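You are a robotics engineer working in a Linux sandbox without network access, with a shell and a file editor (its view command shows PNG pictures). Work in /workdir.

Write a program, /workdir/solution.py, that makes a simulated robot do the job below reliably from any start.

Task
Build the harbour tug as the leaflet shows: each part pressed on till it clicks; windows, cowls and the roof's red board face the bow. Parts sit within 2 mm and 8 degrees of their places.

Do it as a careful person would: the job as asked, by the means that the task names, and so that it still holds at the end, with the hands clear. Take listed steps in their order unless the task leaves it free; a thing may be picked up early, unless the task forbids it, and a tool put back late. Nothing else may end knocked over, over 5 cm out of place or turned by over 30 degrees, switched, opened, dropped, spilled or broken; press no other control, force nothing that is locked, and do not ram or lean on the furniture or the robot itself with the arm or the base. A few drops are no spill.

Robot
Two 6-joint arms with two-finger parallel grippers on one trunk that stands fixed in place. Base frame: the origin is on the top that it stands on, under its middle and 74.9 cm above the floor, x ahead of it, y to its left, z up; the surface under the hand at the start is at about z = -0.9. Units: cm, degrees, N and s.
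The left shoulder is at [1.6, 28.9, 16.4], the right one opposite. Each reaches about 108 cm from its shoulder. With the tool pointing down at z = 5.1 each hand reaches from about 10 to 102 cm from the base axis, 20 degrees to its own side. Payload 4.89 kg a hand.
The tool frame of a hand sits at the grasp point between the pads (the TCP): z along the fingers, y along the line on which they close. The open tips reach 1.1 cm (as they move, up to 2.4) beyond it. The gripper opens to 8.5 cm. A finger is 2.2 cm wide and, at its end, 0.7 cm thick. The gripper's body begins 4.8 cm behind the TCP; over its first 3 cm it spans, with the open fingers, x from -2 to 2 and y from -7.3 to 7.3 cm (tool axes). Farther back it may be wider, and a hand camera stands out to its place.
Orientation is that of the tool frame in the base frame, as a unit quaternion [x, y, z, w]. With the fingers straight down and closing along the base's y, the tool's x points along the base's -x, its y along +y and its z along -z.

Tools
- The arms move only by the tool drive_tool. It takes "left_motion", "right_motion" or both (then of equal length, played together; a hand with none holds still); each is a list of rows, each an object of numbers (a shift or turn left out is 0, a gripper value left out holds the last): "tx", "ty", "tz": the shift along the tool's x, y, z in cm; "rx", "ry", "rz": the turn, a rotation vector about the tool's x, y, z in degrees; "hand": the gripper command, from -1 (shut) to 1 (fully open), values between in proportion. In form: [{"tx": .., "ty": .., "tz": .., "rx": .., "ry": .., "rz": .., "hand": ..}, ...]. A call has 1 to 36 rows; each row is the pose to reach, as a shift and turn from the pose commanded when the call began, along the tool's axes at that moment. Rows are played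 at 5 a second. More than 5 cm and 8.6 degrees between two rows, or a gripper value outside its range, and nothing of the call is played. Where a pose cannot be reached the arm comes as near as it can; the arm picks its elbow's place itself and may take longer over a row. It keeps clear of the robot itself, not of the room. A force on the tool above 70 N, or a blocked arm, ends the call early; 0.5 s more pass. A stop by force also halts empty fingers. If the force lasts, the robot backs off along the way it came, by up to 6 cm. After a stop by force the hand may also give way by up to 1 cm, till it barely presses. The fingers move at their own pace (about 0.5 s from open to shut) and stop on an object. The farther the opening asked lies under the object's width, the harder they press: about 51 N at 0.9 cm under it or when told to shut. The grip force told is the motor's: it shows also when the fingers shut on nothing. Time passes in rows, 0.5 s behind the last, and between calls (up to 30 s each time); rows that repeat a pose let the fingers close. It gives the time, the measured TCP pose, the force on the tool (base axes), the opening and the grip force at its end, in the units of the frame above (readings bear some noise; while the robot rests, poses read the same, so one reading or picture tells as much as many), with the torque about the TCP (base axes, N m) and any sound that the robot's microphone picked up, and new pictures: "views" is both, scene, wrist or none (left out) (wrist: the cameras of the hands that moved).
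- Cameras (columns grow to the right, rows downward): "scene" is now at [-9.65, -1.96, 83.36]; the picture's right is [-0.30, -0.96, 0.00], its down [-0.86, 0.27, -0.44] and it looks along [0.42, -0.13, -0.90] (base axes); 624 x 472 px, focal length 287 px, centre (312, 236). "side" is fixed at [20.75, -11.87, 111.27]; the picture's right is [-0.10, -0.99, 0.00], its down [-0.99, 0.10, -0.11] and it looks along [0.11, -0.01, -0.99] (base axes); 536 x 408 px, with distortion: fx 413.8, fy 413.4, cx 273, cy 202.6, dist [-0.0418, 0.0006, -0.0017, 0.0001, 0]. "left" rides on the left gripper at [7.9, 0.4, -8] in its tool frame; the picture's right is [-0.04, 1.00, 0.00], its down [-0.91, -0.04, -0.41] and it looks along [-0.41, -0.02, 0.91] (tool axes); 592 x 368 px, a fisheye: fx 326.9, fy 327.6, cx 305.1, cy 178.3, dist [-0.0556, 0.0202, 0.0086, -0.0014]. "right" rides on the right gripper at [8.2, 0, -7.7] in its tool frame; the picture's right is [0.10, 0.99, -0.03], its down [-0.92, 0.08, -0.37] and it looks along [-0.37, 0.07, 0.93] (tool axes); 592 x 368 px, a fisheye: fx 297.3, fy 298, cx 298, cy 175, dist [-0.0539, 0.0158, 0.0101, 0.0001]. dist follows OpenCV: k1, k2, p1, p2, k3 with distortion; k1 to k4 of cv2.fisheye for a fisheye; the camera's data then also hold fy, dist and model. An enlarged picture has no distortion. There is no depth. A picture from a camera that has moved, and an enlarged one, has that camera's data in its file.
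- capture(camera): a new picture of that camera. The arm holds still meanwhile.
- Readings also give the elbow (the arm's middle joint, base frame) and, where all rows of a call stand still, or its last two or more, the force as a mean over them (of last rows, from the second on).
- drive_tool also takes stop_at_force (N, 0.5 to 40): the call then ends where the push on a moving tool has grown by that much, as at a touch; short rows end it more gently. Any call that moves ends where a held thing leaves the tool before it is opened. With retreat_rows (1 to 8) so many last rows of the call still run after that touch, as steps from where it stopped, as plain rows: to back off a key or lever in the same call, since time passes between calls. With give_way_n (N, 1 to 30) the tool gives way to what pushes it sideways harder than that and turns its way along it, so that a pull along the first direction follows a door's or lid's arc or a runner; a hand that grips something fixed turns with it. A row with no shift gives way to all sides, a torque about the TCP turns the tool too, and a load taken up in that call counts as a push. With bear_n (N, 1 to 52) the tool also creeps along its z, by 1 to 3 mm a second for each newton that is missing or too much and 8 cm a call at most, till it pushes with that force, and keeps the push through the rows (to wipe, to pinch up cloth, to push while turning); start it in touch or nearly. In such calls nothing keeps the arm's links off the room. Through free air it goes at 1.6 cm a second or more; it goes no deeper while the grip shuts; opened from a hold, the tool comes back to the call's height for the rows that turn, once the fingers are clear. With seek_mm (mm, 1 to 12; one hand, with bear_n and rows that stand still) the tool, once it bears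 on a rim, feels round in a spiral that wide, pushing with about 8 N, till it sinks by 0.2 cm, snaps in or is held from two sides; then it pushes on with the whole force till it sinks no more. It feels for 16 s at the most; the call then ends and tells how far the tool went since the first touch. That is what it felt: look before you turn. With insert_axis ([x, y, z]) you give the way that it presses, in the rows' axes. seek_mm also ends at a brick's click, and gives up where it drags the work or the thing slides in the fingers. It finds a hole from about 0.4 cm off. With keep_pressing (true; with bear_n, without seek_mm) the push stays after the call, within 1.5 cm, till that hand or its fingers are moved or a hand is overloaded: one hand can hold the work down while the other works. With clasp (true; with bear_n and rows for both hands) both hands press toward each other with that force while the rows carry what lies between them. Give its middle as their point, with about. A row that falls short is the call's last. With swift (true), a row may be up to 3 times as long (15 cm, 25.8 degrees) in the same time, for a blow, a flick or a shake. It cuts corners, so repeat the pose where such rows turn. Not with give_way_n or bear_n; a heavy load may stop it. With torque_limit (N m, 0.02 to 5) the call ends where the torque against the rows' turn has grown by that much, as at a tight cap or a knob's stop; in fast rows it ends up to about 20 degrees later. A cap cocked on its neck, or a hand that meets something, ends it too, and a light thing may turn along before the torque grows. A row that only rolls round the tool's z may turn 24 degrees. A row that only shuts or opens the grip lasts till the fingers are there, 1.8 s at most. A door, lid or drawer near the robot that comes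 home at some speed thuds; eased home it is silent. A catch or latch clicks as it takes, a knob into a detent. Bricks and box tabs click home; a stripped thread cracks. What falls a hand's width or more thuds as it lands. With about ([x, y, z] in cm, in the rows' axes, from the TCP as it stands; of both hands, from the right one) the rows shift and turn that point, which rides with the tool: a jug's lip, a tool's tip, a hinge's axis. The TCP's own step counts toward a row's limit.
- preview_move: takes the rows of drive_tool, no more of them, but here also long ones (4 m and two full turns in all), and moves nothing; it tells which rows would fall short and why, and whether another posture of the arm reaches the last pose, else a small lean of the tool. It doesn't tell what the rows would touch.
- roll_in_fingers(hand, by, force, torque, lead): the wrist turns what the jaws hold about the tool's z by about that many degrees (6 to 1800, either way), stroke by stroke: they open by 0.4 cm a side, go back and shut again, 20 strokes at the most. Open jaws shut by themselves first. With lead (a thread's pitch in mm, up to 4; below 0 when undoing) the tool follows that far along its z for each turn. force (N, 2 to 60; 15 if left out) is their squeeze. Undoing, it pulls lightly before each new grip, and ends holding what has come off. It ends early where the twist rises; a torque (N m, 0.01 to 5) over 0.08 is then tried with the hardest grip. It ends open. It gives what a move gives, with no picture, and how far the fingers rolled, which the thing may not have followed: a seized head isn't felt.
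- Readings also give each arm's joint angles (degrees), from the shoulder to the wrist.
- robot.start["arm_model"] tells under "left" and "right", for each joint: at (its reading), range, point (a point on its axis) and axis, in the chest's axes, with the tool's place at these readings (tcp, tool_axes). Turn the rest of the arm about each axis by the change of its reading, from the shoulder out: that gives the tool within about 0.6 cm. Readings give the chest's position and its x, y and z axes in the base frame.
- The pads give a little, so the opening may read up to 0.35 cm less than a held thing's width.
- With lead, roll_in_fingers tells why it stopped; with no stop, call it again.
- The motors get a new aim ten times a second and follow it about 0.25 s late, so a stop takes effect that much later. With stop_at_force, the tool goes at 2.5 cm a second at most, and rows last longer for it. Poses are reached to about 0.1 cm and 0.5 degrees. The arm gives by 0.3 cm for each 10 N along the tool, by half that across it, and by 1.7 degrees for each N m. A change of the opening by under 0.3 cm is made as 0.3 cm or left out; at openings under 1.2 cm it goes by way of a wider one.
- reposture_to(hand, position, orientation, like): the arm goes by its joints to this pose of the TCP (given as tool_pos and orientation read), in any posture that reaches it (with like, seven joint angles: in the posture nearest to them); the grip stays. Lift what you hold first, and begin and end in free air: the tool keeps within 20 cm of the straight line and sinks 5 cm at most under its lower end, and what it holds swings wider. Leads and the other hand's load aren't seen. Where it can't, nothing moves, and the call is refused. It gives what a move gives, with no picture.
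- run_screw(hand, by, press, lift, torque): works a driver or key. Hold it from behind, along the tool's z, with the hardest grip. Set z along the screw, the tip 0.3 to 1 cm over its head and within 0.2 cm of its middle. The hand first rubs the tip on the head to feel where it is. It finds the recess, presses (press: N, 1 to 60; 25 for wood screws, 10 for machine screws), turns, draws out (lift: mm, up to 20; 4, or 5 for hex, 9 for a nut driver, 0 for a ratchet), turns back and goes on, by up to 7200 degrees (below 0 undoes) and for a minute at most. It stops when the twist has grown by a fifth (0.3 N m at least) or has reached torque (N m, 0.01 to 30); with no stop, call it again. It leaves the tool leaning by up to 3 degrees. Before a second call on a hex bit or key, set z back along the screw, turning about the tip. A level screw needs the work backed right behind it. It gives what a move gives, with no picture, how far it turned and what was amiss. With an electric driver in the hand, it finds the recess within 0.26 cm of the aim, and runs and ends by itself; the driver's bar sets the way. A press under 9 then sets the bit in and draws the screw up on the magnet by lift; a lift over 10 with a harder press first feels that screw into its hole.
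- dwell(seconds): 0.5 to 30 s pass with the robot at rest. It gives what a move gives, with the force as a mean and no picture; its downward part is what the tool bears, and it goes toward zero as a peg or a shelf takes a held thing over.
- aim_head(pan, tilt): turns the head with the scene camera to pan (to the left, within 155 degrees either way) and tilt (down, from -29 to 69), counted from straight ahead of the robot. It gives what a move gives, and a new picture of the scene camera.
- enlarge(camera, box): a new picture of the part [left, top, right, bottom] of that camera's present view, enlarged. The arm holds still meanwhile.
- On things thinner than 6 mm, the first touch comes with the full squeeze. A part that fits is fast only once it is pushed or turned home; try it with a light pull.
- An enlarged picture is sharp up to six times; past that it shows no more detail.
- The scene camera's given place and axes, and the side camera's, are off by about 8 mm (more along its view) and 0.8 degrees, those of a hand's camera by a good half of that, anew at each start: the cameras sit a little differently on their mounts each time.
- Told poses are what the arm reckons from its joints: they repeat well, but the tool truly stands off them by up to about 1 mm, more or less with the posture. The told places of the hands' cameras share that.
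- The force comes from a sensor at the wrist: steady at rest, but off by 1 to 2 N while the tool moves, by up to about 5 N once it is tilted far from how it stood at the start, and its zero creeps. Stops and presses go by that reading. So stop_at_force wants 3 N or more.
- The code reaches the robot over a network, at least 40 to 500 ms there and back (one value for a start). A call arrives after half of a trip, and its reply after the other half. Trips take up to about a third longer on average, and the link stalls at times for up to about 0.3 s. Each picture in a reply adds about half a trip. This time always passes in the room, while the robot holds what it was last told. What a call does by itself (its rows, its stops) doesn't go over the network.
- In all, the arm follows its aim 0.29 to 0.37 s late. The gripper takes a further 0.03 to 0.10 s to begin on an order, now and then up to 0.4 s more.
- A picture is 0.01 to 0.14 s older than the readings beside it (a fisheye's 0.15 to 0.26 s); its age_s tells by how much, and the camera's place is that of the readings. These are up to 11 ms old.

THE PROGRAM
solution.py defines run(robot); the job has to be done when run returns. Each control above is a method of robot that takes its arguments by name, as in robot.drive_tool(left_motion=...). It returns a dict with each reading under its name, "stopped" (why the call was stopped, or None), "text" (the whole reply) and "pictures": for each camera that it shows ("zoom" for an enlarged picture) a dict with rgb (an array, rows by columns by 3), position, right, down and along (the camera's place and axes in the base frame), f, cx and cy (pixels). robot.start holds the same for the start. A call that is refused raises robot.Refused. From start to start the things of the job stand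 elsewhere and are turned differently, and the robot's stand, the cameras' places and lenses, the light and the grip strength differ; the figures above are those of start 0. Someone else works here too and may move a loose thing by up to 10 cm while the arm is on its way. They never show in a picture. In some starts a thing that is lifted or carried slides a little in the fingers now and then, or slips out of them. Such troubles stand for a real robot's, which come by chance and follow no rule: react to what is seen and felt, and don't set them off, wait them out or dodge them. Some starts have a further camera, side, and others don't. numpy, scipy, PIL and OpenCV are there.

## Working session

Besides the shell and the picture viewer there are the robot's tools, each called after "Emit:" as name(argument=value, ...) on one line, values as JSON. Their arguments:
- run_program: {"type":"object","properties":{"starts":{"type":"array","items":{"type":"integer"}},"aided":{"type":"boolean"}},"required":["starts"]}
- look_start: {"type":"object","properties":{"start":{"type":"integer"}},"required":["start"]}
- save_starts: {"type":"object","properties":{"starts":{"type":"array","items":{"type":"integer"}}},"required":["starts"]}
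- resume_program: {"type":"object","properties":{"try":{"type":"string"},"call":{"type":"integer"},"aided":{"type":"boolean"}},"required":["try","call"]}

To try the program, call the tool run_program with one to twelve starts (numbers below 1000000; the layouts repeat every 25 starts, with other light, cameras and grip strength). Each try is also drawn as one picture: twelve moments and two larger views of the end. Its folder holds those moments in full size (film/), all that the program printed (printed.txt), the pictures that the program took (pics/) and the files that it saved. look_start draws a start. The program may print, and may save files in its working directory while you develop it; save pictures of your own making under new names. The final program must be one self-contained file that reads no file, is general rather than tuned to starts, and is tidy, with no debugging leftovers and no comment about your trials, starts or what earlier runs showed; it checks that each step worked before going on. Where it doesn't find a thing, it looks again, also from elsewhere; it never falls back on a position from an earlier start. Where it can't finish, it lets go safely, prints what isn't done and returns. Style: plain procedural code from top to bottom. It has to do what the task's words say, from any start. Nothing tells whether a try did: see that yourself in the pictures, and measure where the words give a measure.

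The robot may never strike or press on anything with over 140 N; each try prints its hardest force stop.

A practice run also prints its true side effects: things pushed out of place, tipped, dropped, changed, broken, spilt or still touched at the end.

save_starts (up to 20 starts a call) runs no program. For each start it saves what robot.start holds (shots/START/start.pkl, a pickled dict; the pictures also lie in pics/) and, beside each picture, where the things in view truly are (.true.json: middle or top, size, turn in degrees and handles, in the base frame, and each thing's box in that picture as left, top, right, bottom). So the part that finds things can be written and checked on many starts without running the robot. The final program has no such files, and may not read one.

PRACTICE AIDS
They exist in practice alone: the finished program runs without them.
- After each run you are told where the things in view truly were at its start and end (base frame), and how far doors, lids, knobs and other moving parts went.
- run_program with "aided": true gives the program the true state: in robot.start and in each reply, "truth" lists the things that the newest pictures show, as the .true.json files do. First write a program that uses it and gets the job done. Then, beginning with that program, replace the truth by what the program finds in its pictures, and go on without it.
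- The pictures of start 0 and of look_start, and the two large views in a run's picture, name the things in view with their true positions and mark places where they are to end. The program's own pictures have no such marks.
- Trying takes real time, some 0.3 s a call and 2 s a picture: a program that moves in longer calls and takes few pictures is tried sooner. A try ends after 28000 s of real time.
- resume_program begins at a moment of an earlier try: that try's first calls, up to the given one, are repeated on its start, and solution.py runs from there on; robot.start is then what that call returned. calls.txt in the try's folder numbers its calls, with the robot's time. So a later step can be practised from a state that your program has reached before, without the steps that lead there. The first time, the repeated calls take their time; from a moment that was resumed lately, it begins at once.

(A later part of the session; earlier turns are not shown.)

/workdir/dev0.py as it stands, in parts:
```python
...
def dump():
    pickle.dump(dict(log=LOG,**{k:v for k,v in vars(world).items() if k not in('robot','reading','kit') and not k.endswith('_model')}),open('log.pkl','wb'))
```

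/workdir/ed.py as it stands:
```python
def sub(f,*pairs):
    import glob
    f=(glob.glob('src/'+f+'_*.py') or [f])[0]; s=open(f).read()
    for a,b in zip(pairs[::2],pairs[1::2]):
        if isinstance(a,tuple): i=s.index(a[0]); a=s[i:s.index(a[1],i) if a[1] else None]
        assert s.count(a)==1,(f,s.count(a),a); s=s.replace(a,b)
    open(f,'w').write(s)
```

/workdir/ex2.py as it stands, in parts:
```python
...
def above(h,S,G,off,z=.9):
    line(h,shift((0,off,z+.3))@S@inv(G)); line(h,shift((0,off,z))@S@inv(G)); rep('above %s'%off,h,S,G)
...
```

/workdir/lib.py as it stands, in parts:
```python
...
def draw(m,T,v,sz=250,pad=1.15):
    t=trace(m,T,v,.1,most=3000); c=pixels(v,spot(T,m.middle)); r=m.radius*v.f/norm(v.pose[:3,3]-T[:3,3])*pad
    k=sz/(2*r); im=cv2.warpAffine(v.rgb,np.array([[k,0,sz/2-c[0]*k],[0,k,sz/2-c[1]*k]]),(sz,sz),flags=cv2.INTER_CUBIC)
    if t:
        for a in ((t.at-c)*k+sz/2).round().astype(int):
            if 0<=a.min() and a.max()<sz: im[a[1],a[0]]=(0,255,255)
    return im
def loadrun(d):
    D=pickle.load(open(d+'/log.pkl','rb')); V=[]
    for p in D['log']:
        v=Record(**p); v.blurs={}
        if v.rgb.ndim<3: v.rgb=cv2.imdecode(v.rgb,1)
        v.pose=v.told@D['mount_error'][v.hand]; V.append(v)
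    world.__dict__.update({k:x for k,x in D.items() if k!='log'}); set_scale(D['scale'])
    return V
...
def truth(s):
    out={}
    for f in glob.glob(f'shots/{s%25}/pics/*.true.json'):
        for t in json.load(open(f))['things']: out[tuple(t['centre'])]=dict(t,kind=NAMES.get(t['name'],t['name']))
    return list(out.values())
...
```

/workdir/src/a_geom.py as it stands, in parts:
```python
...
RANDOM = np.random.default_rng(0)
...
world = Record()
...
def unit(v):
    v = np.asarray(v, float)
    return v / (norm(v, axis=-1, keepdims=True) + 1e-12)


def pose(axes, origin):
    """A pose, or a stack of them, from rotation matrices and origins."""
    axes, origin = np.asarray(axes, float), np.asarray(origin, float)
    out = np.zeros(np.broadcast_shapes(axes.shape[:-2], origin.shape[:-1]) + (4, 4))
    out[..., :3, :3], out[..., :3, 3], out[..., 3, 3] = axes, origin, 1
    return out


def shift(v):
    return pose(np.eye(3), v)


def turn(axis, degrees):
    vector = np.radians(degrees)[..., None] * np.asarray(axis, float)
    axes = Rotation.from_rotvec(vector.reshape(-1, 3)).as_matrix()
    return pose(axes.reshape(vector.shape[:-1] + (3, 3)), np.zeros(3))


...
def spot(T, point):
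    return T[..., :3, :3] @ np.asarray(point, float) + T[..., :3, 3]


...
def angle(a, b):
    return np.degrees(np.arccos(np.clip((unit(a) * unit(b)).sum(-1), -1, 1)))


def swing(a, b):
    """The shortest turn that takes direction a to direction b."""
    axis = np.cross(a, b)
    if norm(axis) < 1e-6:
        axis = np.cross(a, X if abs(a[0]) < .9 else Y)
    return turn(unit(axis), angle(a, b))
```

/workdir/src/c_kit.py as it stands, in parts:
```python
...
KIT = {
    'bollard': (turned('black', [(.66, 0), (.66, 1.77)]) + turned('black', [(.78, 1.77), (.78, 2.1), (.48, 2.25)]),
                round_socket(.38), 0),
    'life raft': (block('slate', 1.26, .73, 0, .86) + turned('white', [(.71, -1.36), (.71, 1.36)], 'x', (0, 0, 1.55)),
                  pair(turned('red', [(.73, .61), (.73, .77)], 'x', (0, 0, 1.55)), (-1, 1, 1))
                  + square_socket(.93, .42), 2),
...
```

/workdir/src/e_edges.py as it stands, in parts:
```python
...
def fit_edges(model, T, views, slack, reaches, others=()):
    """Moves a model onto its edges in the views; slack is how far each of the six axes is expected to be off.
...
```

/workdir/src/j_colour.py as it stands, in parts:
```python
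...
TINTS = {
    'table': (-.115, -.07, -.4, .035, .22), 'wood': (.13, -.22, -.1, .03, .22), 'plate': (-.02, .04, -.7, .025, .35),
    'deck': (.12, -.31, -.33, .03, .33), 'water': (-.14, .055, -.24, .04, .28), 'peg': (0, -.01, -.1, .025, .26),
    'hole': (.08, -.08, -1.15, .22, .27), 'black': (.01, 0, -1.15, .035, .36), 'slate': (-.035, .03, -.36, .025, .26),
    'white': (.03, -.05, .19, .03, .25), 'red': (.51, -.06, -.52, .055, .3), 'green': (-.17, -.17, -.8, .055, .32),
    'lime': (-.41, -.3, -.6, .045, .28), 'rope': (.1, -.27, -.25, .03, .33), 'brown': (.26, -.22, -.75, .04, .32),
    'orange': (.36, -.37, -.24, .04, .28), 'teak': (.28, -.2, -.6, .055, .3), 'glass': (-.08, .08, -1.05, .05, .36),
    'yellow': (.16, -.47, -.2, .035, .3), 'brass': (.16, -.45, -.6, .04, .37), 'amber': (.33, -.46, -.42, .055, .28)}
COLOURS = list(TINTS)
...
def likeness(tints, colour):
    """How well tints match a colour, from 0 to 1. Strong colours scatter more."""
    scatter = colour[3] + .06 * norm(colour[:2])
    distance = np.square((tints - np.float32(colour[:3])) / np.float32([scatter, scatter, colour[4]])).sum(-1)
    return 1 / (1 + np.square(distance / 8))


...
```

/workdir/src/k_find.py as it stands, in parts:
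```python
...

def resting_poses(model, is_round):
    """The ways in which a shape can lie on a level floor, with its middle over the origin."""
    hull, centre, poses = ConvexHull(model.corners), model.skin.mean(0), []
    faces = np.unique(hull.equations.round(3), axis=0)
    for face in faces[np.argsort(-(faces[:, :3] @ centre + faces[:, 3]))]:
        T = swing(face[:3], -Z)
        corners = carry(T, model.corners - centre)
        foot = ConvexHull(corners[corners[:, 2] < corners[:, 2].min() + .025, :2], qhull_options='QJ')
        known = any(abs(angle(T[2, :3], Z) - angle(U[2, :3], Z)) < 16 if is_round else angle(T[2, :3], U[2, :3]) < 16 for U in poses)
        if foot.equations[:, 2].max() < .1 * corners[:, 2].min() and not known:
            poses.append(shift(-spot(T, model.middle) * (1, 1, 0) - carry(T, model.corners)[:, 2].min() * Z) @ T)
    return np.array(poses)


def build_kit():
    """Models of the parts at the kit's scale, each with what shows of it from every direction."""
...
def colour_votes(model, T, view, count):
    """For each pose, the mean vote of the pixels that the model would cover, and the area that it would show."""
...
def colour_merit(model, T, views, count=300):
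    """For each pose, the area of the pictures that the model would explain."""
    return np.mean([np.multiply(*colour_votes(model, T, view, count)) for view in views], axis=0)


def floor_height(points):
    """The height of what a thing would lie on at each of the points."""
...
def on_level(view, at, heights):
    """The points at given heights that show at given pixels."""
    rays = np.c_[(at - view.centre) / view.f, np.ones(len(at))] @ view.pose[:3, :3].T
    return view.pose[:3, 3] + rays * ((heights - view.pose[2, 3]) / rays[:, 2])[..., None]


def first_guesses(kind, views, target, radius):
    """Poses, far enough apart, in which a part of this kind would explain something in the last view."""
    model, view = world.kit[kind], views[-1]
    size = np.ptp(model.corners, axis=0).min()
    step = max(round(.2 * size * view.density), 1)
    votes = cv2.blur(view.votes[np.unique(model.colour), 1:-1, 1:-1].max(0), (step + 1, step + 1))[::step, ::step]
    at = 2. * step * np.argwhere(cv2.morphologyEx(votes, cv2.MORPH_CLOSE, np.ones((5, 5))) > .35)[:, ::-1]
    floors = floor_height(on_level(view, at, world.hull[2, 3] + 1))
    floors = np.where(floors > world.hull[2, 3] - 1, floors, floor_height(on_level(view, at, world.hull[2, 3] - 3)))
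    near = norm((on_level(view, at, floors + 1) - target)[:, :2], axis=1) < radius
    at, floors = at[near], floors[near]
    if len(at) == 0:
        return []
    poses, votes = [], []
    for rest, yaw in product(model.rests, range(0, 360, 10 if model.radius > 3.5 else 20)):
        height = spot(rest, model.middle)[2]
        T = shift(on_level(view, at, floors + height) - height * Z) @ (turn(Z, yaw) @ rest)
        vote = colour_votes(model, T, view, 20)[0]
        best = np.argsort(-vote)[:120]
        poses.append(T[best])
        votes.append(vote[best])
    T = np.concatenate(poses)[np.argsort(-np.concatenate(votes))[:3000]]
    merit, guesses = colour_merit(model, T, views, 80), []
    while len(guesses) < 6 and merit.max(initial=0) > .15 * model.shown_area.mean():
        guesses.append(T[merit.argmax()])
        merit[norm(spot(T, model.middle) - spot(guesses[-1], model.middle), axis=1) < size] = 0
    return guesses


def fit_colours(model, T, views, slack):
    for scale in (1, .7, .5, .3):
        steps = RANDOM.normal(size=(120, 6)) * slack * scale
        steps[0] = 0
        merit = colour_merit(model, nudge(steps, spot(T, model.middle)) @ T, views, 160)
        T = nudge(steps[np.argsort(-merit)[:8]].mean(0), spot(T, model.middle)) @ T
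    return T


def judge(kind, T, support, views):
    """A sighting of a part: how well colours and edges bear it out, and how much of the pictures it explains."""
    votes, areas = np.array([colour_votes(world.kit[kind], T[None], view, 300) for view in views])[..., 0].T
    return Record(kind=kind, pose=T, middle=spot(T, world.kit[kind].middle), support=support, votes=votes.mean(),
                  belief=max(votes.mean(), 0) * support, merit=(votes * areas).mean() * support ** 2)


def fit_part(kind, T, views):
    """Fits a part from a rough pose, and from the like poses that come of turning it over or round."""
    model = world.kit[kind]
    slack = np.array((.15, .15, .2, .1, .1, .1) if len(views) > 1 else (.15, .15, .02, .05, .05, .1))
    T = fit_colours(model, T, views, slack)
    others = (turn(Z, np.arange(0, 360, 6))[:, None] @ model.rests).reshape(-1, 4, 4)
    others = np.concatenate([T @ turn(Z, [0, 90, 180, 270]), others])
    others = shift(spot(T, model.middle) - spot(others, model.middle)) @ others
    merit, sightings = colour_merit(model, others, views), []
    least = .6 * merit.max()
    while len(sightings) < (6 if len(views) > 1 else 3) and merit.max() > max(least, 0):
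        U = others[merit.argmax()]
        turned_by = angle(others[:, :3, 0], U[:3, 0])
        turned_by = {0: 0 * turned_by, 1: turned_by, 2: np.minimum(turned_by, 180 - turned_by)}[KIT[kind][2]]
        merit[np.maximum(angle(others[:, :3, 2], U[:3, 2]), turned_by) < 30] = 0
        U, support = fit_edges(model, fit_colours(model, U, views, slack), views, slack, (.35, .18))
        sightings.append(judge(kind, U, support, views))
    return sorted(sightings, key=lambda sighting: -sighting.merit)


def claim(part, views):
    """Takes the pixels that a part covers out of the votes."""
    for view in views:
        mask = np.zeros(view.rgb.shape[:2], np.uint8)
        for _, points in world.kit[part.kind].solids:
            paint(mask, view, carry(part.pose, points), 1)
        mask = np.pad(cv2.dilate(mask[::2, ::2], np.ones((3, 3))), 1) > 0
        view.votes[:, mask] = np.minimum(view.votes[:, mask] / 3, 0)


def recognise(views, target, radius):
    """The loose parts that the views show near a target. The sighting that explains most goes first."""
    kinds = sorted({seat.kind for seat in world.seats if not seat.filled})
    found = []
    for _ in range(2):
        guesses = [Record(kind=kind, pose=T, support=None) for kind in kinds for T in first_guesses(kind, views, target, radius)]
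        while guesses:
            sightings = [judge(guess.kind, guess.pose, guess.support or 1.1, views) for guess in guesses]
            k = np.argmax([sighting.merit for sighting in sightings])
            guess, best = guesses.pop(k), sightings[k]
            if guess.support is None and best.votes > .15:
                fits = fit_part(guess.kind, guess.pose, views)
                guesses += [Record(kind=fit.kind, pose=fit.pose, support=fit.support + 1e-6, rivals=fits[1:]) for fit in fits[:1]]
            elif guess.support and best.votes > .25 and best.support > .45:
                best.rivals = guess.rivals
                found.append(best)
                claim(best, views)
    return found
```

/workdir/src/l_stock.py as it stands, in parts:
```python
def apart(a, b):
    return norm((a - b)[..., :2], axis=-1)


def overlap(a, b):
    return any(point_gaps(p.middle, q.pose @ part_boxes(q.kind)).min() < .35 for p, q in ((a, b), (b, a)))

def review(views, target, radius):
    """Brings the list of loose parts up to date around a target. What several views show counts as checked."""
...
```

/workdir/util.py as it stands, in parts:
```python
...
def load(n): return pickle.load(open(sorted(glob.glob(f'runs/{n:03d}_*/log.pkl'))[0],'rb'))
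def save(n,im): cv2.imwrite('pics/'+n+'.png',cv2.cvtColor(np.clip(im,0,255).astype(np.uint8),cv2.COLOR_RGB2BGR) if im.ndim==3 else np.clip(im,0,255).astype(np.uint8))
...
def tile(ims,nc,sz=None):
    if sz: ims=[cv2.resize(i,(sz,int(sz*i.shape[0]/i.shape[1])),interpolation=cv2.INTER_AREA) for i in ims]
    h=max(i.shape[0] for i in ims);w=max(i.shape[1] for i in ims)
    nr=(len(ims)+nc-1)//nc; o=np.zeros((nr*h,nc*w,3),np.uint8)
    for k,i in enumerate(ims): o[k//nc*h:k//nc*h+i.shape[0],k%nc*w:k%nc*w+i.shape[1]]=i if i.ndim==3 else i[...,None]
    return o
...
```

Emit:
run_program(starts=[36,37,38,39,41,42,57,60])

```text
start 36: the program ran to its end; ended at 387 s after 186 calls; force stops 0; side effects: none; picture: runs/018_start36/film.png
truly, at the start (base frame, cm): deckhouse middle [44.3, 6.4, 1.6], turned 95.0 degrees; towing winch middle [47.8, 45.9, 1.4], turned -114.0 degrees; engine hatch middle [41.3, -6.5, 0.9], turned 9.0 degrees; lifeboat middle [31.9, 32.7, 1.1], turned 153.0 degrees; anchor windlass middle [18.4, -35.8, 0.0], turned 50.0 degrees; wheelhouse middle [44.6, -24.9, 1.6], turned 112.0 degrees; wheelhouse roof middle [34.4, -40.1, -0.1], turned 24.0 degrees; signal mast middle [31.4, 54.5, -0.4], turned 146.0 degrees; roof beacon middle [51.3, -29.8, -0.2], turned -48.0 degrees; smokestack middle [43.8, 35.0, 1.4], turned 132.0 degrees; smokestack crown middle [43.5, 28.5, 0.6], turned -96.0 degrees; bollard middle [20.3, 53.1, -0.2], turned -41.0 degrees; bollard middle [26.5, 54.1, -0.2], turned 122.0 degrees; bollard middle [43.8, -18.3, 0.7], turned -104.0 degrees; life raft middle [42.3, 53.3, -0.2], turned 54.0 degrees; life raft middle [51.9, -18.0, -0.2], turned 140.0 degrees
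truly, at the end (base frame, cm): deckhouse middle [44.3, 6.4, 1.6], turned 95.0 degrees; towing winch middle [47.8, 45.9, 1.4], turned -114.0 degrees; engine hatch middle [41.3, -6.5, 0.9], turned 9.0 degrees; lifeboat middle [31.9, 32.7, 1.1], turned 153.0 degrees; anchor windlass middle [18.4, -35.8, 0.0], turned 50.0 degrees; wheelhouse middle [44.6, -24.9, 1.6], turned 112.0 degrees; wheelhouse roof middle [34.4, -40.1, -0.1], turned 24.0 degrees; signal mast middle [31.4, 54.5, -0.4], turned 146.0 degrees; roof beacon middle [51.3, -29.8, -0.2], turned -48.0 degrees; smokestack middle [43.5, 34.9, 1.4], turned -165.0 degrees; smokestack crown middle [43.5, 28.5, 0.6], turned -96.0 degrees; bollard middle [20.3, 53.1, -0.2], turned -41.0 degrees; bollard middle [26.5, 54.1, -0.2], turned 122.0 degrees; bollard middle [43.8, -18.3, 0.7], turned -104.0 degrees; life raft middle [42.3, 53.3, -0.2], turned 54.0 degrees; life raft middle [51.9, -18.0, -0.2], turned 140.0 degrees
28 sightings

start 37: the program ran to its end; ended at 378 s after 185 calls; force stops 0; side effects: none; picture: runs/018_start37/film.png
truly, at the start (base frame, cm): deckhouse middle [42.7, 1.0, 1.8], turned -79.0 degrees; towing winch middle [48.4, 30.7, 1.6], turned 95.0 degrees; engine hatch middle [41.6, -15.0, 1.0], turned -58.0 degrees; lifeboat middle [28.4, 23.9, 1.2], turned 39.0 degrees; anchor windlass middle [17.2, -21.0, 0.2], turned -13.0 degrees; wheelhouse middle [23.7, -36.2, 1.8], turned -82.0 degrees; wheelhouse roof middle [23.0, -42.7, 0.9], turned -11.0 degrees; signal mast middle [25.6, 48.2, -0.3], turned 86.0 degrees; roof beacon middle [48.5, -25.5, 0.8], turned 100.0 degrees; smokestack middle [17.1, 33.7, 0.7], turned 133.0 degrees; smokestack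 crown middle [47.7, 46.9, -0.1], turned -12.0 degrees; bollard middle [28.4, 34.2, 0.8], turned -40.0 degrees; bollard middle [31.3, 30.0, 0.8], turned 9.0 degrees; bollard middle [42.6, -40.8, 0.8], turned -95.0 degrees; life raft middle [44.4, 23.6, 0.8], turned 53.0 degrees; life raft middle [32.7, -37.0, 0.8], turned 149.0 degrees
truly, at the end (base frame, cm): deckhouse middle [42.7, 1.0, 1.8], turned -79.0 degrees; towing winch middle [48.4, 30.7, 1.6], turned 95.0 degrees; engine hatch middle [41.6, -15.0, 1.0], turned -58.0 degrees; lifeboat middle [28.4, 23.9, 1.2], turned 39.0 degrees; anchor windlass middle [17.2, -21.0, 0.2], turned -13.0 degrees; wheelhouse middle [23.7, -36.2, 1.8], turned -82.0 degrees; wheelhouse roof middle [23.0, -42.7, 0.9], turned -11.0 degrees; signal mast middle [25.6, 48.2, -0.3], turned 86.0 degrees; roof beacon middle [48.5, -25.5, 0.8], turned 100.0 degrees; smokestack middle [17.1, 33.7, 0.7], turned 133.0 degrees; smokestack crown middle [47.7, 46.9, -0.1], turned -12.0 degrees; bollard middle [28.4, 34.2, 0.8], turned -40.0 degrees; bollard middle [31.3, 30.0, 0.8], turned 9.0 degrees; bollard middle [42.6, -40.8, 0.8], turned -95.0 degrees; life raft middle [44.4, 23.6, 0.8], turned 53.0 degrees; life raft middle [32.7, -37.0, 0.8], turned 149.0 degrees
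31 sightings

start 38: the program ran to its end; ended at 488 s after 198 calls; force stops 0; side effects: none; picture: runs/018_start38/film.png
truly, at the start (base frame, cm): deckhouse middle [44.7, -8.3, 2.2], turned 91.0 degrees; towing winch middle [41.9, 20.2, 2.1], turned 169.0 degrees; engine hatch middle [38.0, -20.1, 1.5], turned -12.0 degrees; lifeboat middle [25.2, 18.7, 1.7], turned -172.0 degrees; anchor windlass middle [15.9, -31.8, 0.9], turned 174.0 degrees; wheelhouse middle [43.3, -44.7, 2.2], turned -145.0 degrees; wheelhouse roof middle [35.6, -43.3, 1.4], turned 160.0 degrees; signal mast middle [27.0, 41.8, 0.2], turned 161.0 degrees; roof beacon middle [24.3, -42.7, 1.3], turned -47.0 degrees; smokestack middle [55.6, 18.0, 1.2], turned -35.0 degrees; smokestack crown middle [32.1, 31.6, 1.2], turned 33.0 degrees; bollard middle [24.7, -32.9, 1.3], turned 75.0 degrees; bollard middle [23.7, 25.2, 1.3], turned 15.0 degrees; bollard middle [15.0, -23.1, 0.4], turned 118.0 degrees; life raft middle [48.1, 10.0, 1.3], turned 124.0 degrees; life raft middle [39.2, -26.2, 1.3], turned 144.0 degrees
truly, at the end (base frame, cm): deckhouse middle [44.7, -8.3, 2.2], turned 91.0 degrees; towing winch middle [41.9, 20.2, 2.1], turned 169.0 degrees; engine hatch middle [38.0, -20.1, 1.5], turned -12.0 degrees; lifeboat middle [25.2, 18.7, 1.7], turned -172.0 degrees; anchor windlass middle [15.9, -31.8, 0.9], turned 174.0 degrees; wheelhouse middle [43.3, -44.7, 2.2], turned -145.0 degrees; wheelhouse roof middle [35.6, -43.3, 1.4], turned 160.0 degrees; signal mast middle [27.0, 41.8, 0.2], turned 161.0 degrees; roof beacon middle [24.2, -42.9, 1.3], turned -119.0 degrees; smokestack middle [55.6, 18.0, 1.2], turned -35.0 degrees; smokestack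 crown middle [32.1, 31.6, 1.2], turned 33.0 degrees; bollard middle [24.7, -32.9, 1.3], turned 75.0 degrees; bollard middle [23.7, 25.2, 1.3], turned 15.0 degrees; bollard middle [15.0, -23.1, 0.4], turned 118.0 degrees; life raft middle [48.1, 10.0, 1.3], turned 124.0 degrees; life raft middle [39.2, -26.2, 1.3], turned 144.0 degrees
30 sightings

start 39: the program ran to its end; ended at 389 s after 176 calls; force stops 0; side effects: none; picture: runs/018_start39/film.png
truly, at the start (base frame, cm): deckhouse middle [46.6, 1.6, 1.9], turned 102.0 degrees; towing winch middle [47.8, -10.8, 1.7], turned -30.0 degrees; engine hatch middle [35.3, 37.6, 1.2], turned -102.0 degrees; lifeboat middle [29.9, 47.5, 1.1], turned 179.0 degrees; anchor windlass middle [43.0, -24.5, 1.1], turned 151.0 degrees; wheelhouse middle [50.6, -35.9, 1.9], turned -148.0 degrees; wheelhouse roof middle [23.9, -24.0, 0.8], turned 31.0 degrees; signal mast middle [49.4, 37.8, 0.4], turned -25.0 degrees; roof beacon middle [42.9, -43.6, 0.0], turned 116.0 degrees; smokestack middle [44.0, 43.2, 1.7], turned 166.0 degrees; smokestack crown middle [17.7, 50.0, 0.0], turned -96.0 degrees; bollard middle [18.4, 33.9, 0.1], turned -174.0 degrees; bollard middle [47.7, 26.8, 0.9], turned -29.0 degrees; bollard middle [41.1, -30.6, 0.9], turned 29.0 degrees; life raft middle [23.2, 35.4, 1.0], turned -98.0 degrees; life raft middle [47.5, -28.1, 1.0], turned 160.0 degrees
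truly, at the end (base frame, cm): deckhouse middle [46.6, 1.6, 1.9], turned 102.0 degrees; towing winch middle [47.8, -10.8, 1.7], turned -30.0 degrees; engine hatch middle [35.3, 37.6, 1.2], turned -102.0 degrees; lifeboat middle [29.9, 47.5, 1.1], turned 179.0 degrees; anchor windlass middle [43.0, -24.5, 1.1], turned 151.0 degrees; wheelhouse middle [50.6, -35.9, 1.9], turned -148.0 degrees; wheelhouse roof middle [23.9, -24.0, 0.8], turned 31.0 degrees; signal mast middle [49.4, 37.8, 0.4], turned -25.0 degrees; roof beacon middle [42.9, -43.6, 0.0], turned 116.0 degrees; smokestack middle [44.0, 43.2, 1.7], turned 166.0 degrees; smokestack crown middle [17.7, 50.0, 0.0], turned -96.0 degrees; bollard middle [18.4, 33.9, 0.1], turned -174.0 degrees; bollard middle [47.7, 26.8, 0.9], turned -29.0 degrees; bollard middle [41.1, -30.6, 0.9], turned 29.0 degrees; life raft middle [23.2, 35.4, 1.0], turned -98.0 degrees; life raft middle [47.5, -28.1, 1.0], turned 160.0 degrees
24 sightings

start 41: the program ran to its end; ended at 420 s after 189 calls; force stops 0; side effects: none; picture: runs/018_start41/film.png
truly, at the start (base frame, cm): deckhouse middle [45.6, -2.7, 1.9], turned -74.0 degrees; towing winch middle [49.8, 22.5, 1.8], turned 65.0 degrees; engine hatch middle [48.8, -14.7, 1.2], turned 163.0 degrees; lifeboat middle [30.8, 22.7, 1.4], turned -47.0 degrees; anchor windlass middle [39.9, -47.5, 0.3], turned -169.0 degrees; wheelhouse middle [29.6, -42.5, 1.9], turned -150.0 degrees; wheelhouse roof middle [47.6, -48.1, 0.3], turned -178.0 degrees; signal mast middle [35.6, 32.9, 0.8], turned 68.0 degrees; roof beacon middle [20.1, -31.1, 0.2], turned 166.0 degrees; smokestack middle [45.4, 29.8, 1.7], turned -114.0 degrees; smokestack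 crown middle [48.4, 33.5, 0.9], turned -63.0 degrees; bollard middle [42.5, -24.0, 1.0], turned -136.0 degrees; bollard middle [22.1, 42.5, 0.2], turned 32.0 degrees; bollard middle [28.1, -34.3, 1.0], turned 155.0 degrees; life raft middle [31.7, 36.8, 1.0], turned 88.0 degrees; life raft middle [48.9, -22.3, 1.0], turned -58.0 degrees
truly, at the end (base frame, cm): deckhouse middle [45.6, -2.7, 1.9], turned -74.0 degrees; towing winch middle [49.8, 22.5, 1.8], turned 65.0 degrees; engine hatch middle [48.8, -14.7, 1.2], turned 163.0 degrees; lifeboat middle [30.8, 22.7, 1.4], turned -47.0 degrees; anchor windlass middle [39.9, -47.5, 0.3], turned -169.0 degrees; wheelhouse middle [29.6, -42.5, 1.9], turned -150.0 degrees; wheelhouse roof middle [47.6, -48.1, 0.3], turned -178.0 degrees; signal mast middle [35.6, 32.9, 0.8], turned 68.0 degrees; roof beacon middle [20.1, -31.1, 0.2], turned 166.0 degrees; smokestack middle [45.3, 29.7, 1.7], turned -127.0 degrees; smokestack crown middle [48.4, 33.5, 0.9], turned -63.0 degrees; bollard middle [42.5, -24.0, 1.0], turned -136.0 degrees; bollard middle [22.1, 42.5, 0.2], turned 32.0 degrees; bollard middle [28.1, -34.3, 1.0], turned 155.0 degrees; life raft middle [31.7, 36.8, 1.0], turned 88.0 degrees; life raft middle [48.9, -22.3, 1.0], turned -58.0 degrees
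27 sightings

start 42: the program ran to its end; ended at 315 s after 157 calls; force stops 0; side effects: none; picture: runs/018_start42/film.png
truly, at the start (base frame, cm): deckhouse middle [46.4, 0.7, 1.5], turned 106.0 degrees; towing winch middle [53.1, 35.5, 1.0], turned 63.0 degrees; engine hatch middle [43.1, -15.7, 0.8], turned -20.0 degrees; lifeboat middle [23.4, 38.9, 1.0], turned -43.0 degrees; anchor windlass middle [45.3, -37.3, 0.7], turned 39.0 degrees; wheelhouse middle [37.0, -31.7, 1.5], turned 26.0 degrees; wheelhouse roof middle [39.3, -44.2, 0.7], turned 155.0 degrees; signal mast middle [45.1, 17.9, 0.3], turned 144.0 degrees; roof beacon middle [52.9, -35.0, 0.1], turned -1.0 degrees; smokestack middle [17.4, 35.9, 0.4], turned -87.0 degrees; smokestack crown middle [42.2, 46.3, -0.4], turned -128.0 degrees; bollard middle [48.3, 26.4, 0.6], turned 36.0 degrees; bollard middle [31.4, 32.4, 0.6], turned -19.0 degrees; bollard middle [32.3, -34.2, 0.6], turned -155.0 degrees; life raft middle [25.6, 26.6, 0.6], turned 56.0 degrees; life raft middle [43.2, -29.1, 0.6], turned 62.0 degrees
truly, at the end (base frame, cm): deckhouse middle [46.4, 0.7, 1.5], turned 106.0 degrees; towing winch middle [53.1, 35.5, 1.0], turned 63.0 degrees; engine hatch middle [43.1, -15.7, 0.8], turned -20.0 degrees; lifeboat middle [23.4, 38.9, 1.0], turned -43.0 degrees; anchor windlass middle [45.3, -37.3, 0.7], turned 39.0 degrees; wheelhouse middle [37.0, -31.7, 1.5], turned 26.0 degrees; wheelhouse roof middle [39.3, -44.2, 0.7], turned 155.0 degrees; signal mast middle [45.1, 17.9, 0.3], turned 144.0 degrees; roof beacon middle [52.9, -35.0, 0.1], turned -1.0 degrees; smokestack middle [17.4, 35.9, 0.4], turned -87.0 degrees; smokestack crown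 middle [42.2, 46.3, -0.4], turned -128.0 degrees; bollard middle [48.3, 26.4, 0.6], turned 36.0 degrees; bollard middle [31.4, 32.4, 0.6], turned -19.0 degrees; bollard middle [32.3, -34.2, 0.6], turned -155.0 degrees; life raft middle [25.6, 26.6, 0.6], turned 56.0 degrees; life raft middle [43.2, -29.1, 0.6], turned 62.0 degrees
20 sightings

start 57: the program ran to its end; ended at 416 s after 194 calls; force stops 0; side effects: none; picture: runs/018_start57/film.png
truly, at the start (base frame, cm): deckhouse middle [42.3, -9.8, 2.1], turned 85.0 degrees; towing winch middle [36.5, 17.2, 2.0], turned -22.0 degrees; engine hatch middle [42.7, -24.5, 1.4], turned 128.0 degrees; lifeboat middle [49.2, 15.7, 1.2], turned 136.0 degrees; anchor windlass middle [29.6, -37.3, 1.4], turned 115.0 degrees; wheelhouse middle [53.8, -43.4, 1.2], turned 93.0 degrees; wheelhouse roof middle [21.1, -43.7, 1.3], turned 10.0 degrees; signal mast middle [17.2, 34.1, 0.1], turned -3.0 degrees; roof beacon middle [46.4, -34.2, 1.2], turned -178.0 degrees; smokestack middle [14.8, 31.7, 1.0], turned -57.0 degrees; smokestack crown middle [34.0, 31.2, 0.8], turned -35.0 degrees; bollard middle [21.8, 28.5, 1.2], turned -26.0 degrees; bollard middle [42.8, 28.4, 1.2], turned -46.0 degrees; bollard middle [22.3, -56.1, 0.3], turned 39.0 degrees; life raft middle [50.4, 23.1, 0.3], turned -52.0 degrees; life raft middle [44.6, -40.9, 1.2], turned -82.0 degrees
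truly, at the end (base frame, cm): deckhouse middle [42.3, -9.8, 2.1], turned 85.0 degrees; towing winch middle [36.5, 17.2, 2.0], turned -22.0 degrees; engine hatch middle [42.7, -24.5, 1.4], turned 128.0 degrees; lifeboat middle [49.2, 15.7, 1.2], turned 136.0 degrees; anchor windlass middle [29.6, -37.3, 1.4], turned 115.0 degrees; wheelhouse middle [53.8, -43.4, 1.2], turned 93.0 degrees; wheelhouse roof middle [21.1, -43.7, 1.3], turned 10.0 degrees; signal mast middle [17.2, 34.1, 0.1], turned -3.0 degrees; roof beacon middle [46.4, -34.2, 1.2], turned -178.0 degrees; smokestack middle [14.8, 31.7, 1.0], turned -57.0 degrees; smokestack crown middle [34.0, 31.2, 0.8], turned -35.0 degrees; bollard middle [21.8, 28.5, 1.2], turned -26.0 degrees; bollard middle [42.8, 28.4, 1.2], turned -46.0 degrees; bollard middle [22.3, -56.1, 0.3], turned 39.0 degrees; life raft middle [50.4, 23.1, 0.3], turned -52.0 degrees; life raft middle [44.6, -40.9, 1.2], turned -82.0 degrees
29 sightings

start 60: the program ran to its end; ended at 441 s after 210 calls; force stops 0; side effects: none; picture: runs/018_start60/film.png
truly, at the start (base frame, cm): deckhouse middle [45.6, 4.0, 2.1], turned 75.0 degrees; towing winch middle [36.4, 29.6, 2.0], turned 145.0 degrees; engine hatch middle [44.9, -8.4, 1.4], turned 117.0 degrees; lifeboat middle [47.6, 16.3, 1.6], turned 109.0 degrees; anchor windlass middle [49.5, -28.6, 0.5], turned 59.0 degrees; wheelhouse middle [38.4, -48.2, 1.3], turned 9.0 degrees; wheelhouse roof middle [20.3, -35.9, 1.2], turned -165.0 degrees; signal mast middle [37.4, 44.7, 0.8], turned 84.0 degrees; roof beacon middle [32.3, -40.0, 0.3], turned -153.0 degrees; smokestack middle [49.0, 50.4, 1.1], turned -17.0 degrees; smokestack crown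 middle [57.4, 27.2, 0.2], turned 87.0 degrees; bollard middle [49.4, 46.0, 0.3], turned 72.0 degrees; bollard middle [43.5, 26.0, 1.2], turned 164.0 degrees; bollard middle [40.3, -24.8, 1.2], turned -146.0 degrees; life raft middle [20.0, 8.3, 0.3], turned -93.0 degrees; life raft middle [28.3, -27.9, 1.2], turned -33.0 degrees
truly, at the end (base frame, cm): deckhouse middle [45.6, 4.0, 2.1], turned 75.0 degrees; towing winch middle [36.4, 29.6, 2.0], turned 145.0 degrees; engine hatch middle [44.9, -8.4, 1.4], turned 117.0 degrees; lifeboat middle [47.6, 16.3, 1.6], turned 109.0 degrees; anchor windlass middle [49.5, -28.6, 0.5], turned 59.0 degrees; wheelhouse middle [38.4, -48.2, 1.3], turned 9.0 degrees; wheelhouse roof middle [20.3, -35.9, 1.2], turned -165.0 degrees; signal mast middle [37.4, 44.7, 0.8], turned 84.0 degrees; roof beacon middle [32.3, -40.0, 0.3], turned -153.0 degrees; smokestack middle [49.0, 50.4, 1.1], turned -17.0 degrees; smokestack crown middle [57.4, 27.2, 0.2], turned 87.0 degrees; bollard middle [49.4, 46.0, 0.3], turned 72.0 degrees; bollard middle [43.5, 26.0, 1.2], turned 164.0 degrees; bollard middle [40.3, -24.8, 1.2], turned -146.0 degrees; life raft middle [20.0, 8.3, 0.3], turned -93.0 degrees; life raft middle [28.3, -27.9, 1.2], turned -33.0 degrees
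30 sightings
```

```bash
cd /workdir; export OMP_NUM_THREADS=1; cat > t17.py <<'E'
from lib import *
D8=sorted(glob.glob('runs/018_*'))
def trueof(tr,p):
    t=min(tr,key=lambda t:apart(np.array(t['centre']),p.middle)); return t if apart(np.array(t['centre']),p.middle)<1.0 else None
if __name__=='__main__':
  for di in eval(sys.argv[1]):
    d=D8[di]; V=loadrun(d); world.tints={**TINTS,'wood':world.tints['wood'],'table':world.tints['table']}; build_kit(); tr=[t for t in truth(int(d.split('start')[1])) if t['kind'] in KIT]; t0=time.time(); R=[]; bad=[]; ims=[]
    print(di,d,'survey missed',[t['kind'] for t in tr if not any(trueof([t],p) and p.kind==t['kind'] for p in world.first)],[p.kind[0] for p in world.first if p.kind in('cowl','red light','green light')],'false',[(p.kind[:5],int(p.belief*100)) for p in world.first if p.kind not in('cowl','red light','green light') and not(trueof(tr,p) and trueof(tr,p)['kind']==p.kind)])
    for k,(p,ns) in enumerate(world.insp):
        W=[V[n] for n in ns]; world.loose=list(world.first)
        if not W: print('noview',p.kind); continue
        review(W,p.middle,3); F=[f for f in world.loose if f.checked]; t=trueof(tr,p)
        want=t['kind'] if t else p.kind if p.kind in('cowl','red light','green light') and p.belief>.35 else None
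        for f in F:
            tt=trueof(tr,f); f.true=tt; f.ok=bool(tt and tt['kind']==f.kind or not tt and f.kind in('cowl','red light','green light')); f.k=k; R.append(f)
            if not f.ok: bad.append((k,'false',f.kind,tt and tt['kind'],int(f.votes*100),int(f.support*100))); ims+=[draw(world.kit[f.kind],f.pose,v,130,1.3) for v in W[:2]]
        if want and not any(f.kind==want for f in F): bad.append((k,'lost',want)); ims+=[draw(world.kit[p.kind],p.pose,v,130,1.3) for v in W[:2]]
        for v in W: v.votes=v.tints=v.strange=None; v.blurs={}
    print('   ',di,round(time.time()-t0),bad,flush=True); pickle.dump((R,ims),open(f'/tmp/ins{di}.pkl','wb'))
E
cat > t18.py <<'E'
from lib import *
A=[pickle.load(open(f'/tmp/ins{k}.pkl','rb')) for k in range(8)]
for kind in KIT:
    F=[f for a in A for f in a[0] if f.kind==kind and f.ok]; e=np.array([f.middle-f.true['centre'] for f in F if f.true] or [[0,0,0]])
    riv=[max([r.merit/f.merit for r in f.rivals if angle(r.pose[:3,2],f.pose[:3,2])>30 or KIT[kind][2]==1 and angle(r.pose[:3,0],f.pose[:3,0])>30]+[0]) for f in F]
    print('%-11s'%kind,len(F),'votes',np.percentile([f.votes for f in F],[0,50]).round(2),'sup',np.percentile([f.support for f in F],[0,50]).round(2),'riv',round(max(riv),2),'err',np.abs(e).max(0).round(2),'tilt',sorted(int(angle(f.pose[:3,2],Z)) for f in F)[::max(len(F)//7,1)])
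ims=sum([a[1] for a in A],[])
if ims: U.save('a',U.tile(ims[:60],10))
E
(python t17.py 'range(0,8,2)' & python t17.py 'range(1,8,2)'; wait); rm -f pics/a.png; python t18.py
```

```text
1 runs/018_start37 survey missed [] ['c', 'g', 'g', 'c', 'c', 'g', 'c', 'r'] false [('life ', 13), ('crown', 22), ('life ', 16), ('life ', 14), ('crown', 37), ('crown', 23)]
noview crown
noview crown
noview life raft
noview life raft
    1 73 [(13, 'lost', 'cowl'), (17, 'lost', 'lifeboat'), (29, 'lost', 'green light')]
0 runs/018_start36 survey missed [] ['r', 'c', 'c', 'c', 'r', 'g'] false [('crown', 18), ('smoke', 25), ('smoke', 19), ('crown', 20), ('roof', 28), ('crown', 26)]
noview crown
    0 93 [(15, 'lost', 'lifeboat')]
3 runs/018_start39 survey missed [] ['c', 'g', 'c', 'r', 'g'] false [('crown', 18), ('crown', 23), ('crown', 14)]
    3 80 []
2 runs/018_start38 survey missed [] ['c', 'r', 'c', 'r', 'c', 'g', 'c'] false [('crown', 14), ('life ', 28), ('roof', 21), ('wheel', 12), ('winch', 24)]
noview crown
    2 63 [(7, 'lost', 'windlass'), (18, 'lost', 'lifeboat'), (24, 'lost', 'cowl')]
5 runs/018_start42 survey missed ['beacon'] ['c', 'c', 'g', 'r'] false [('bolla', 38)]
    5 23 [(4, 'false', 'bollard', 'beacon', 58, 57), (4, 'lost', 'beacon')]
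4 runs/018_start41 survey missed [] ['c', 'g', 'g', 'c', 'c', 'r', 'c'] false [('smoke', 30), ('wheel', 19), ('roof', 29)]
    4 39 [(4, 'lost', 'beacon'), (8, 'lost', 'cowl')]
7 runs/018_start60 survey missed [] ['c', 'c', 'r', 'g'] false [('smoke', 24), ('smoke', 19), ('wheel', 19), ('wheel', 13), ('crown', 20), ('wheel', 14), ('wheel', 15), ('wheel', 20), ('wheel', 18)]
    7 82 []
6 runs/018_start57 survey missed [] ['c', 'r', 'c', 'g', 'c', 'r'] false [('crown', 12), ('bolla', 11), ('bolla', 14), ('crown', 18), ('wheel', 15)]
noview bollard
    6 84 []
bollard     24 votes [0.46 0.66] sup [0.73 0.81] riv 0.54 err [0.09 0.13 0.13] tilt [85, 86, 86, 87, 87, 87, 87, 87]
life raft   16 votes [0.48 0.68] sup [0.65 0.83] riv 0.1 err [0.11 0.14 0.21] tilt [88, 90, 90, 90, 90, 90, 90, 90]
windlass    7 votes [0.51 0.71] sup [0.66 0.82] riv 0.26 err [0.08 0.06 0.18] tilt [101, 101, 101, 101, 102, 102, 102]
hatch       9 votes [0.45 0.75] sup [0.53 0.9 ] riv 0.91 err [0.11 0.09 0.73] tilt [0, 0, 0, 0, 0, 0, 0, 150, 173]
winch       8 votes [0.42 0.57] sup [0.65 0.75] riv 0.25 err [0.11 0.12 0.1 ] tilt [0, 0, 0, 0, 0, 0, 0, 13]
lifeboat    5 votes [0.27 0.47] sup [0.86 0.88] riv 0.09 err [0.09 0.05 0.22] tilt [0, 1, 2, 21, 24]
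deckhouse   8 votes [0.71 0.82] sup [0.78 0.82] riv 0.3 err [0.08 0.07 0.06] tilt [0, 0, 0, 0, 0, 0, 0, 0]
cowl        16 votes [0.54 0.67] sup [0.72 0.84] riv 0.66 err [0 0 0] tilt [70, 89, 90, 90, 90, 90, 90, 90]
red light   9 votes [0.25 0.78] sup [0.49 0.86] riv 0.19 err [0 0 0] tilt [88, 88, 88, 89, 89, 89, 89, 90, 179]
green light 8 votes [0.64 0.76] sup [0.69 0.88] riv 0.2 err [0 0 0] tilt [88, 88, 88, 88, 89, 89, 90, 91]
wheelhouse  8 votes [0.59 0.66] sup [0.8  0.82] riv 0.99 err [0.07 0.06 0.1 ] tilt [0, 0, 0, 0, 0, 0, 0, 0]
smokestack  8 votes [0.43 0.86] sup [0.84 0.88] riv 0 err [0.27 0.14 0.14] tilt [89, 89, 89, 90, 90, 90, 90, 90]
roof        9 votes [0.84 0.91] sup [0.78 0.81] riv 0.47 err [0.14 0.11 0.15] tilt [0, 0, 0, 0, 1, 1, 1, 11, 12]
crown       9 votes [0.73 0.78] sup [0.76 0.94] riv 0.86 err [0.11 0.08 0.06] tilt [0, 0, 0, 0, 0, 1, 1, 22, 23]
beacon      6 votes [0.44 0.65] sup [0.73 0.8 ] riv 0.13 err [0.11 0.14 0.06] tilt [88, 88, 89, 89, 89, 91]
mast        13 votes [0.76 0.9 ] sup [0.59 0.83] riv 0 err [0.17 0.11 0.4 ] tilt [84, 91, 92, 92, 92, 92, 92, 92, 92, 92, 92, 96, 96]
```

View /workdir/pics/a.png

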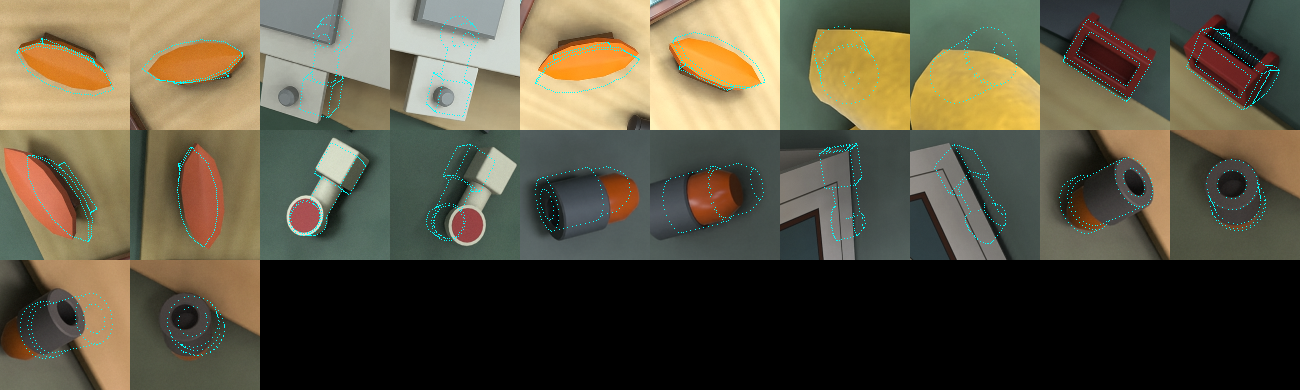

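```bash
cd /workdir && export OMP_NUM_THREADS=1; python - <<'E'
from ed import sub
sub('j',("    scatter = colour[3]","    return 1 / (1 + np.square(distance / 8))"),'''    (a, b), strength = unit(colour[:2]), norm(colour[:2])
    axes = np.array([(a, b, 0), (-b, a, 0), Z]).T / (colour[3] + .06 * strength, colour[3] + .3 * strength ** 2, colour[4])
    distance = np.square((tints - np.float32(colour[:3])) @ np.float32(axes)).sum(-1)
''',"Strong colours scatter more.","Strong colours scatter more, most of all in hue.","'red': (.51, -.06, -.52, .055, .3)","'red': (.51, -.06, -.55, .045, .33)","'orange': (.36, -.37, -.24, .04, .28)","'orange': (.35, -.35, -.24, .045, .3)","'yellow': (.16, -.47, -.2, .035, .3)","'yellow': (.16, -.47, -.2, .03, .3)","'amber': (.33, -.46, -.42, .055, .28)","'amber': (.33, -.44, -.5, .045, .33)")
sub('k',("def first_guesses","def fit_colours"),'''def first_guesses(kind, views, target, radius):
    """Poses, far enough apart, in which a part of this kind would explain something in the views."""
    model, view = world.kit[kind], views[0]
    size = np.ptp(model.corners, axis=0).min()
    step = max(round(.2 * size * view.density), 1)
    votes = cv2.blur(view.votes[np.unique(model.colour), 1:-1, 1:-1].max(0), (step + 1, step + 1))[::step, ::step]
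    at = 2. * step * np.argwhere(cv2.morphologyEx(votes, cv2.MORPH_CLOSE, np.ones((5, 5))) > .35)[:, ::-1]
    floors = floor_height(on_level(view, at, world.hull[2, 3] + 1))
    floors = np.where(floors > world.hull[2, 3] - 1, floors, floor_height(on_level(view, at, world.hull[2, 3] - 3)))
    near = apart(on_level(view, at, floors + 1), target) < radius
    at, floors = at[near], floors[near]
    if len(at) == 0:
        return []
    poses, votes = [], []
    for rest, yaw in product(model.rests, range(0, 360, 10 if model.radius > 3.5 else 20)):
        height = spot(rest, model.middle)[2]
        T = shift(on_level(view, at, floors + height) - height * Z) @ (turn(Z, yaw) @ rest)
        vote = np.multiply(*colour_votes(model, T, view, 20))
        best = np.argsort(-vote)[:100]
        poses.append(T[best])
        votes.append(vote[best])
    T = np.concatenate(poses)[np.argsort(-np.concatenate(votes))[:3000]]
    if len(views) > 1:
        rays = unit(spot(T[:800], model.middle) - view.pose[:3, 3])
        T = np.concatenate([shift(depth * rays) @ T[:800] for depth in (-1, -.5, 0, .5, 1)])
    merit, guesses = colour_merit(model, T, views, 60), []
    while len(guesses) < 6 and merit.max() > .15 * model.shown_area.mean():
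        guesses.append(T[merit.argmax()])
        merit[norm(spot(T, model.middle) - spot(guesses[-1], model.middle), axis=1) < size] = 0
    return guesses


''',("def fit_part","def claim"),'''def turned_from(kind, T, U):
    """By how much poses of a part differ in their turn, leaving out turns that make no difference."""
    round_axis = angle(T[..., :3, 0], U[:3, 0])
    round_axis = (0, round_axis, np.minimum(round_axis, 180 - round_axis))[KIT[kind][2]]
    return np.maximum(angle(T[..., :3, 2], U[:3, 2]), round_axis)


def fit_part(kind, T, views):
    """The best fit of a part, from a rough pose and from the like poses that come of turning it over or round."""
    model, is_close = world.kit[kind], len(views) > 1
    slack = np.array((.15, .15, .2, .1, .1, .1) if is_close else (.15, .15, .02, .05, .05, .1))
    T = fit_colours(model, T, views, slack)
    others = [T @ turn(Z, [0, 90, 180, 270]), *turn(Z, np.arange(0, 360, 6))[:, None] @ model.rests]
    others = np.concatenate(others + [ALL_TURNS] * is_close)
    others = shift(spot(T, model.middle) - spot(others, model.middle)) @ others
    merit, sightings = colour_merit(model, others, views, 120), [judge(kind, T, .01, views)]
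    least = max(.55 * merit.max(), 0)
    while len(sightings) < (8 if is_close else 4) and merit.max() > least:
        U = others[merit.argmax()]
        merit[turned_from(kind, others, U) < 35] = 0
        U, support = fit_edges(model, fit_colours(model, U, views, slack), views, slack, (.35, .18))
        sightings.append(judge(kind, U, support, views))
        if len(sightings) > 3 and max(sighting.support for sighting in sightings) < .35:
            break
    return max(sightings, key=lambda sighting: sighting.merit)


''',("            if guess.support is None and best.votes","                found.append(best)"),'''            if guess.support is None and best.votes > .15:
                guesses.append(fit_part(guess.kind, guess.pose, views))
            elif guess.support and best.votes > .25 and best.support > .45:
''',"def resting_poses","""ALL_TURNS = pose(Rotation.from_quat(RANDOM.normal(size=(1500, 4))).as_matrix(), np.zeros(3))


def resting_poses""")
sub('l',"""def apart(a, b):
    return norm((a - b)[..., :2], axis=-1)


""","")
sub('a',"def swing(",'''def apart(a, b):
    """The distance between points as seen from above."""
    return norm((a - b)[..., :2], axis=-1)


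def swing(''')
sub('t18.py',("    riv=[max","    print('%-11s'"),"","'riv',round(max(riv),2),","")
sub('t17.py',"            if not f.ok:","""            if f.kind=='wheelhouse' and f.ok: print('wh',colour_merit(world.kit[f.kind],f.pose@turn(Z,[0,90,180,270]),W)*len(W)); ims+=[draw(world.kit[f.kind],f.pose,v,130,1.) for v in W]
            if f.ok and f.support<.62: bad.append((k,'weak',f.kind)); ims+=[draw(world.kit[f.kind],f.pose,v,130,1.3) for v in W[:2]]
            if not f.ok:""","    print(di,d,'survey","    if 0: print(di,d,'survey","if not W: print('noview',p.kind); continue","if len(W)<2 or p.belief<.3 and not trueof(tr,p): continue")
E
(python t17.py 'range(0,8,2)' & python t17.py 'range(1,8,2)'; wait); rm -f pics/a.png; python t18.py
```

```text
wh [-0.964 -0.904 -1.23  -1.251]
    0 29 [(10, 'weak', 'hatch')]
wh [-0.887 -1.245 -1.202 -0.957]
    1 48 [(13, 'lost', 'cowl'), (23, 'weak', 'bollard'), (29, 'lost', 'green light')]
wh [-1.051 -1.082 -0.995 -1.169]
    2 46 [(7, 'weak', 'windlass'), (11, 'weak', 'bollard')]
wh [-0.983 -1.346 -1.676 -1.402]
    3 33 []
wh [-1.268 -1.386 -1.154 -1.005]
    5 29 [(15, 'weak', 'winch')]
wh [-0.937 -0.999 -1.184 -0.885]
    4 35 [(8, 'lost', 'cowl')]
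wh [-0.971 -1.326 -1.538 -1.162]
    6 42 [(14, 'lost', 'deckhouse')]
wh [-1.083 -1.411 -1.82  -1.396]
    7 48 []
bollard     24 votes [0.48 0.66] sup [0.56 0.8 ] err [0.14 0.13 0.12] tilt [79, 86, 86, 87, 87, 87, 88, 89]
life raft   16 votes [0.56 0.68] sup [0.76 0.83] err [0.11 0.14 0.13] tilt [88, 89, 90, 90, 90, 90, 90, 90]
windlass    8 votes [0.53 0.75] sup [0.51 0.8 ] err [0.08 0.19 1.38] tilt [101, 101, 101, 101, 102, 102, 103, 155]
hatch       9 votes [0.54 0.79] sup [0.6  0.86] err [0.07 0.09 0.64] tilt [0, 0, 0, 0, 0, 0, 1, 5, 179]
winch       8 votes [0.46 0.55] sup [0.53 0.75] err [0.1  0.15 0.1 ] tilt [0, 0, 0, 0, 0, 0, 0, 14]
lifeboat    8 votes [0.73 0.84] sup [0.86 0.89] err [0.09 0.14 0.23] tilt [1, 1, 1, 1, 2, 2, 21, 24]
deckhouse   7 votes [0.74 0.84] sup [0.76 0.81] err [0.08 0.07 0.06] tilt [0, 0, 0, 0, 0, 0, 0]
cowl        15 votes [0.54 0.67] sup [0.73 0.84] err [0 0 0] tilt [70, 88, 89, 90, 90, 90, 91, 91]
red light   8 votes [0.71 0.85] sup [0.85 0.88] err [0 0 0] tilt [88, 88, 88, 89, 89, 89, 89, 90]
green light 7 votes [0.67 0.85] sup [0.86 0.88] err [0 0 0] tilt [87, 88, 88, 89, 89, 89, 90]
wheelhouse  8 votes [0.65 0.68] sup [0.8  0.82] err [0.07 0.06 0.1 ] tilt [0, 0, 0, 0, 0, 0, 0, 0]
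smokestack  8 votes [0.56 0.91] sup [0.84 0.88] err [0.27 0.14 0.14] tilt [89, 89, 89, 90, 90, 90, 90, 90]
roof        9 votes [0.86 0.89] sup [0.7  0.81] err [0.13 0.11 0.14] tilt [0, 0, 0, 0, 0, 1, 1, 11, 13]
crown       8 votes [0.76 0.8 ] sup [0.71 0.75] err [0.12 0.08 0.07] tilt [0, 0, 1, 155, 177, 177, 178, 178]
beacon      8 votes [0.47 0.68] sup [0.72 0.83] err [0.11 0.14 0.08] tilt [88, 88, 89, 89, 89, 90, 92, 136]
mast        13 votes [0.78 0.92] sup [0.66 0.83] err [0.12 0.05 0.08] tilt [84, 92, 92, 92, 92, 92, 92, 92, 92, 92, 92, 96, 96]
```

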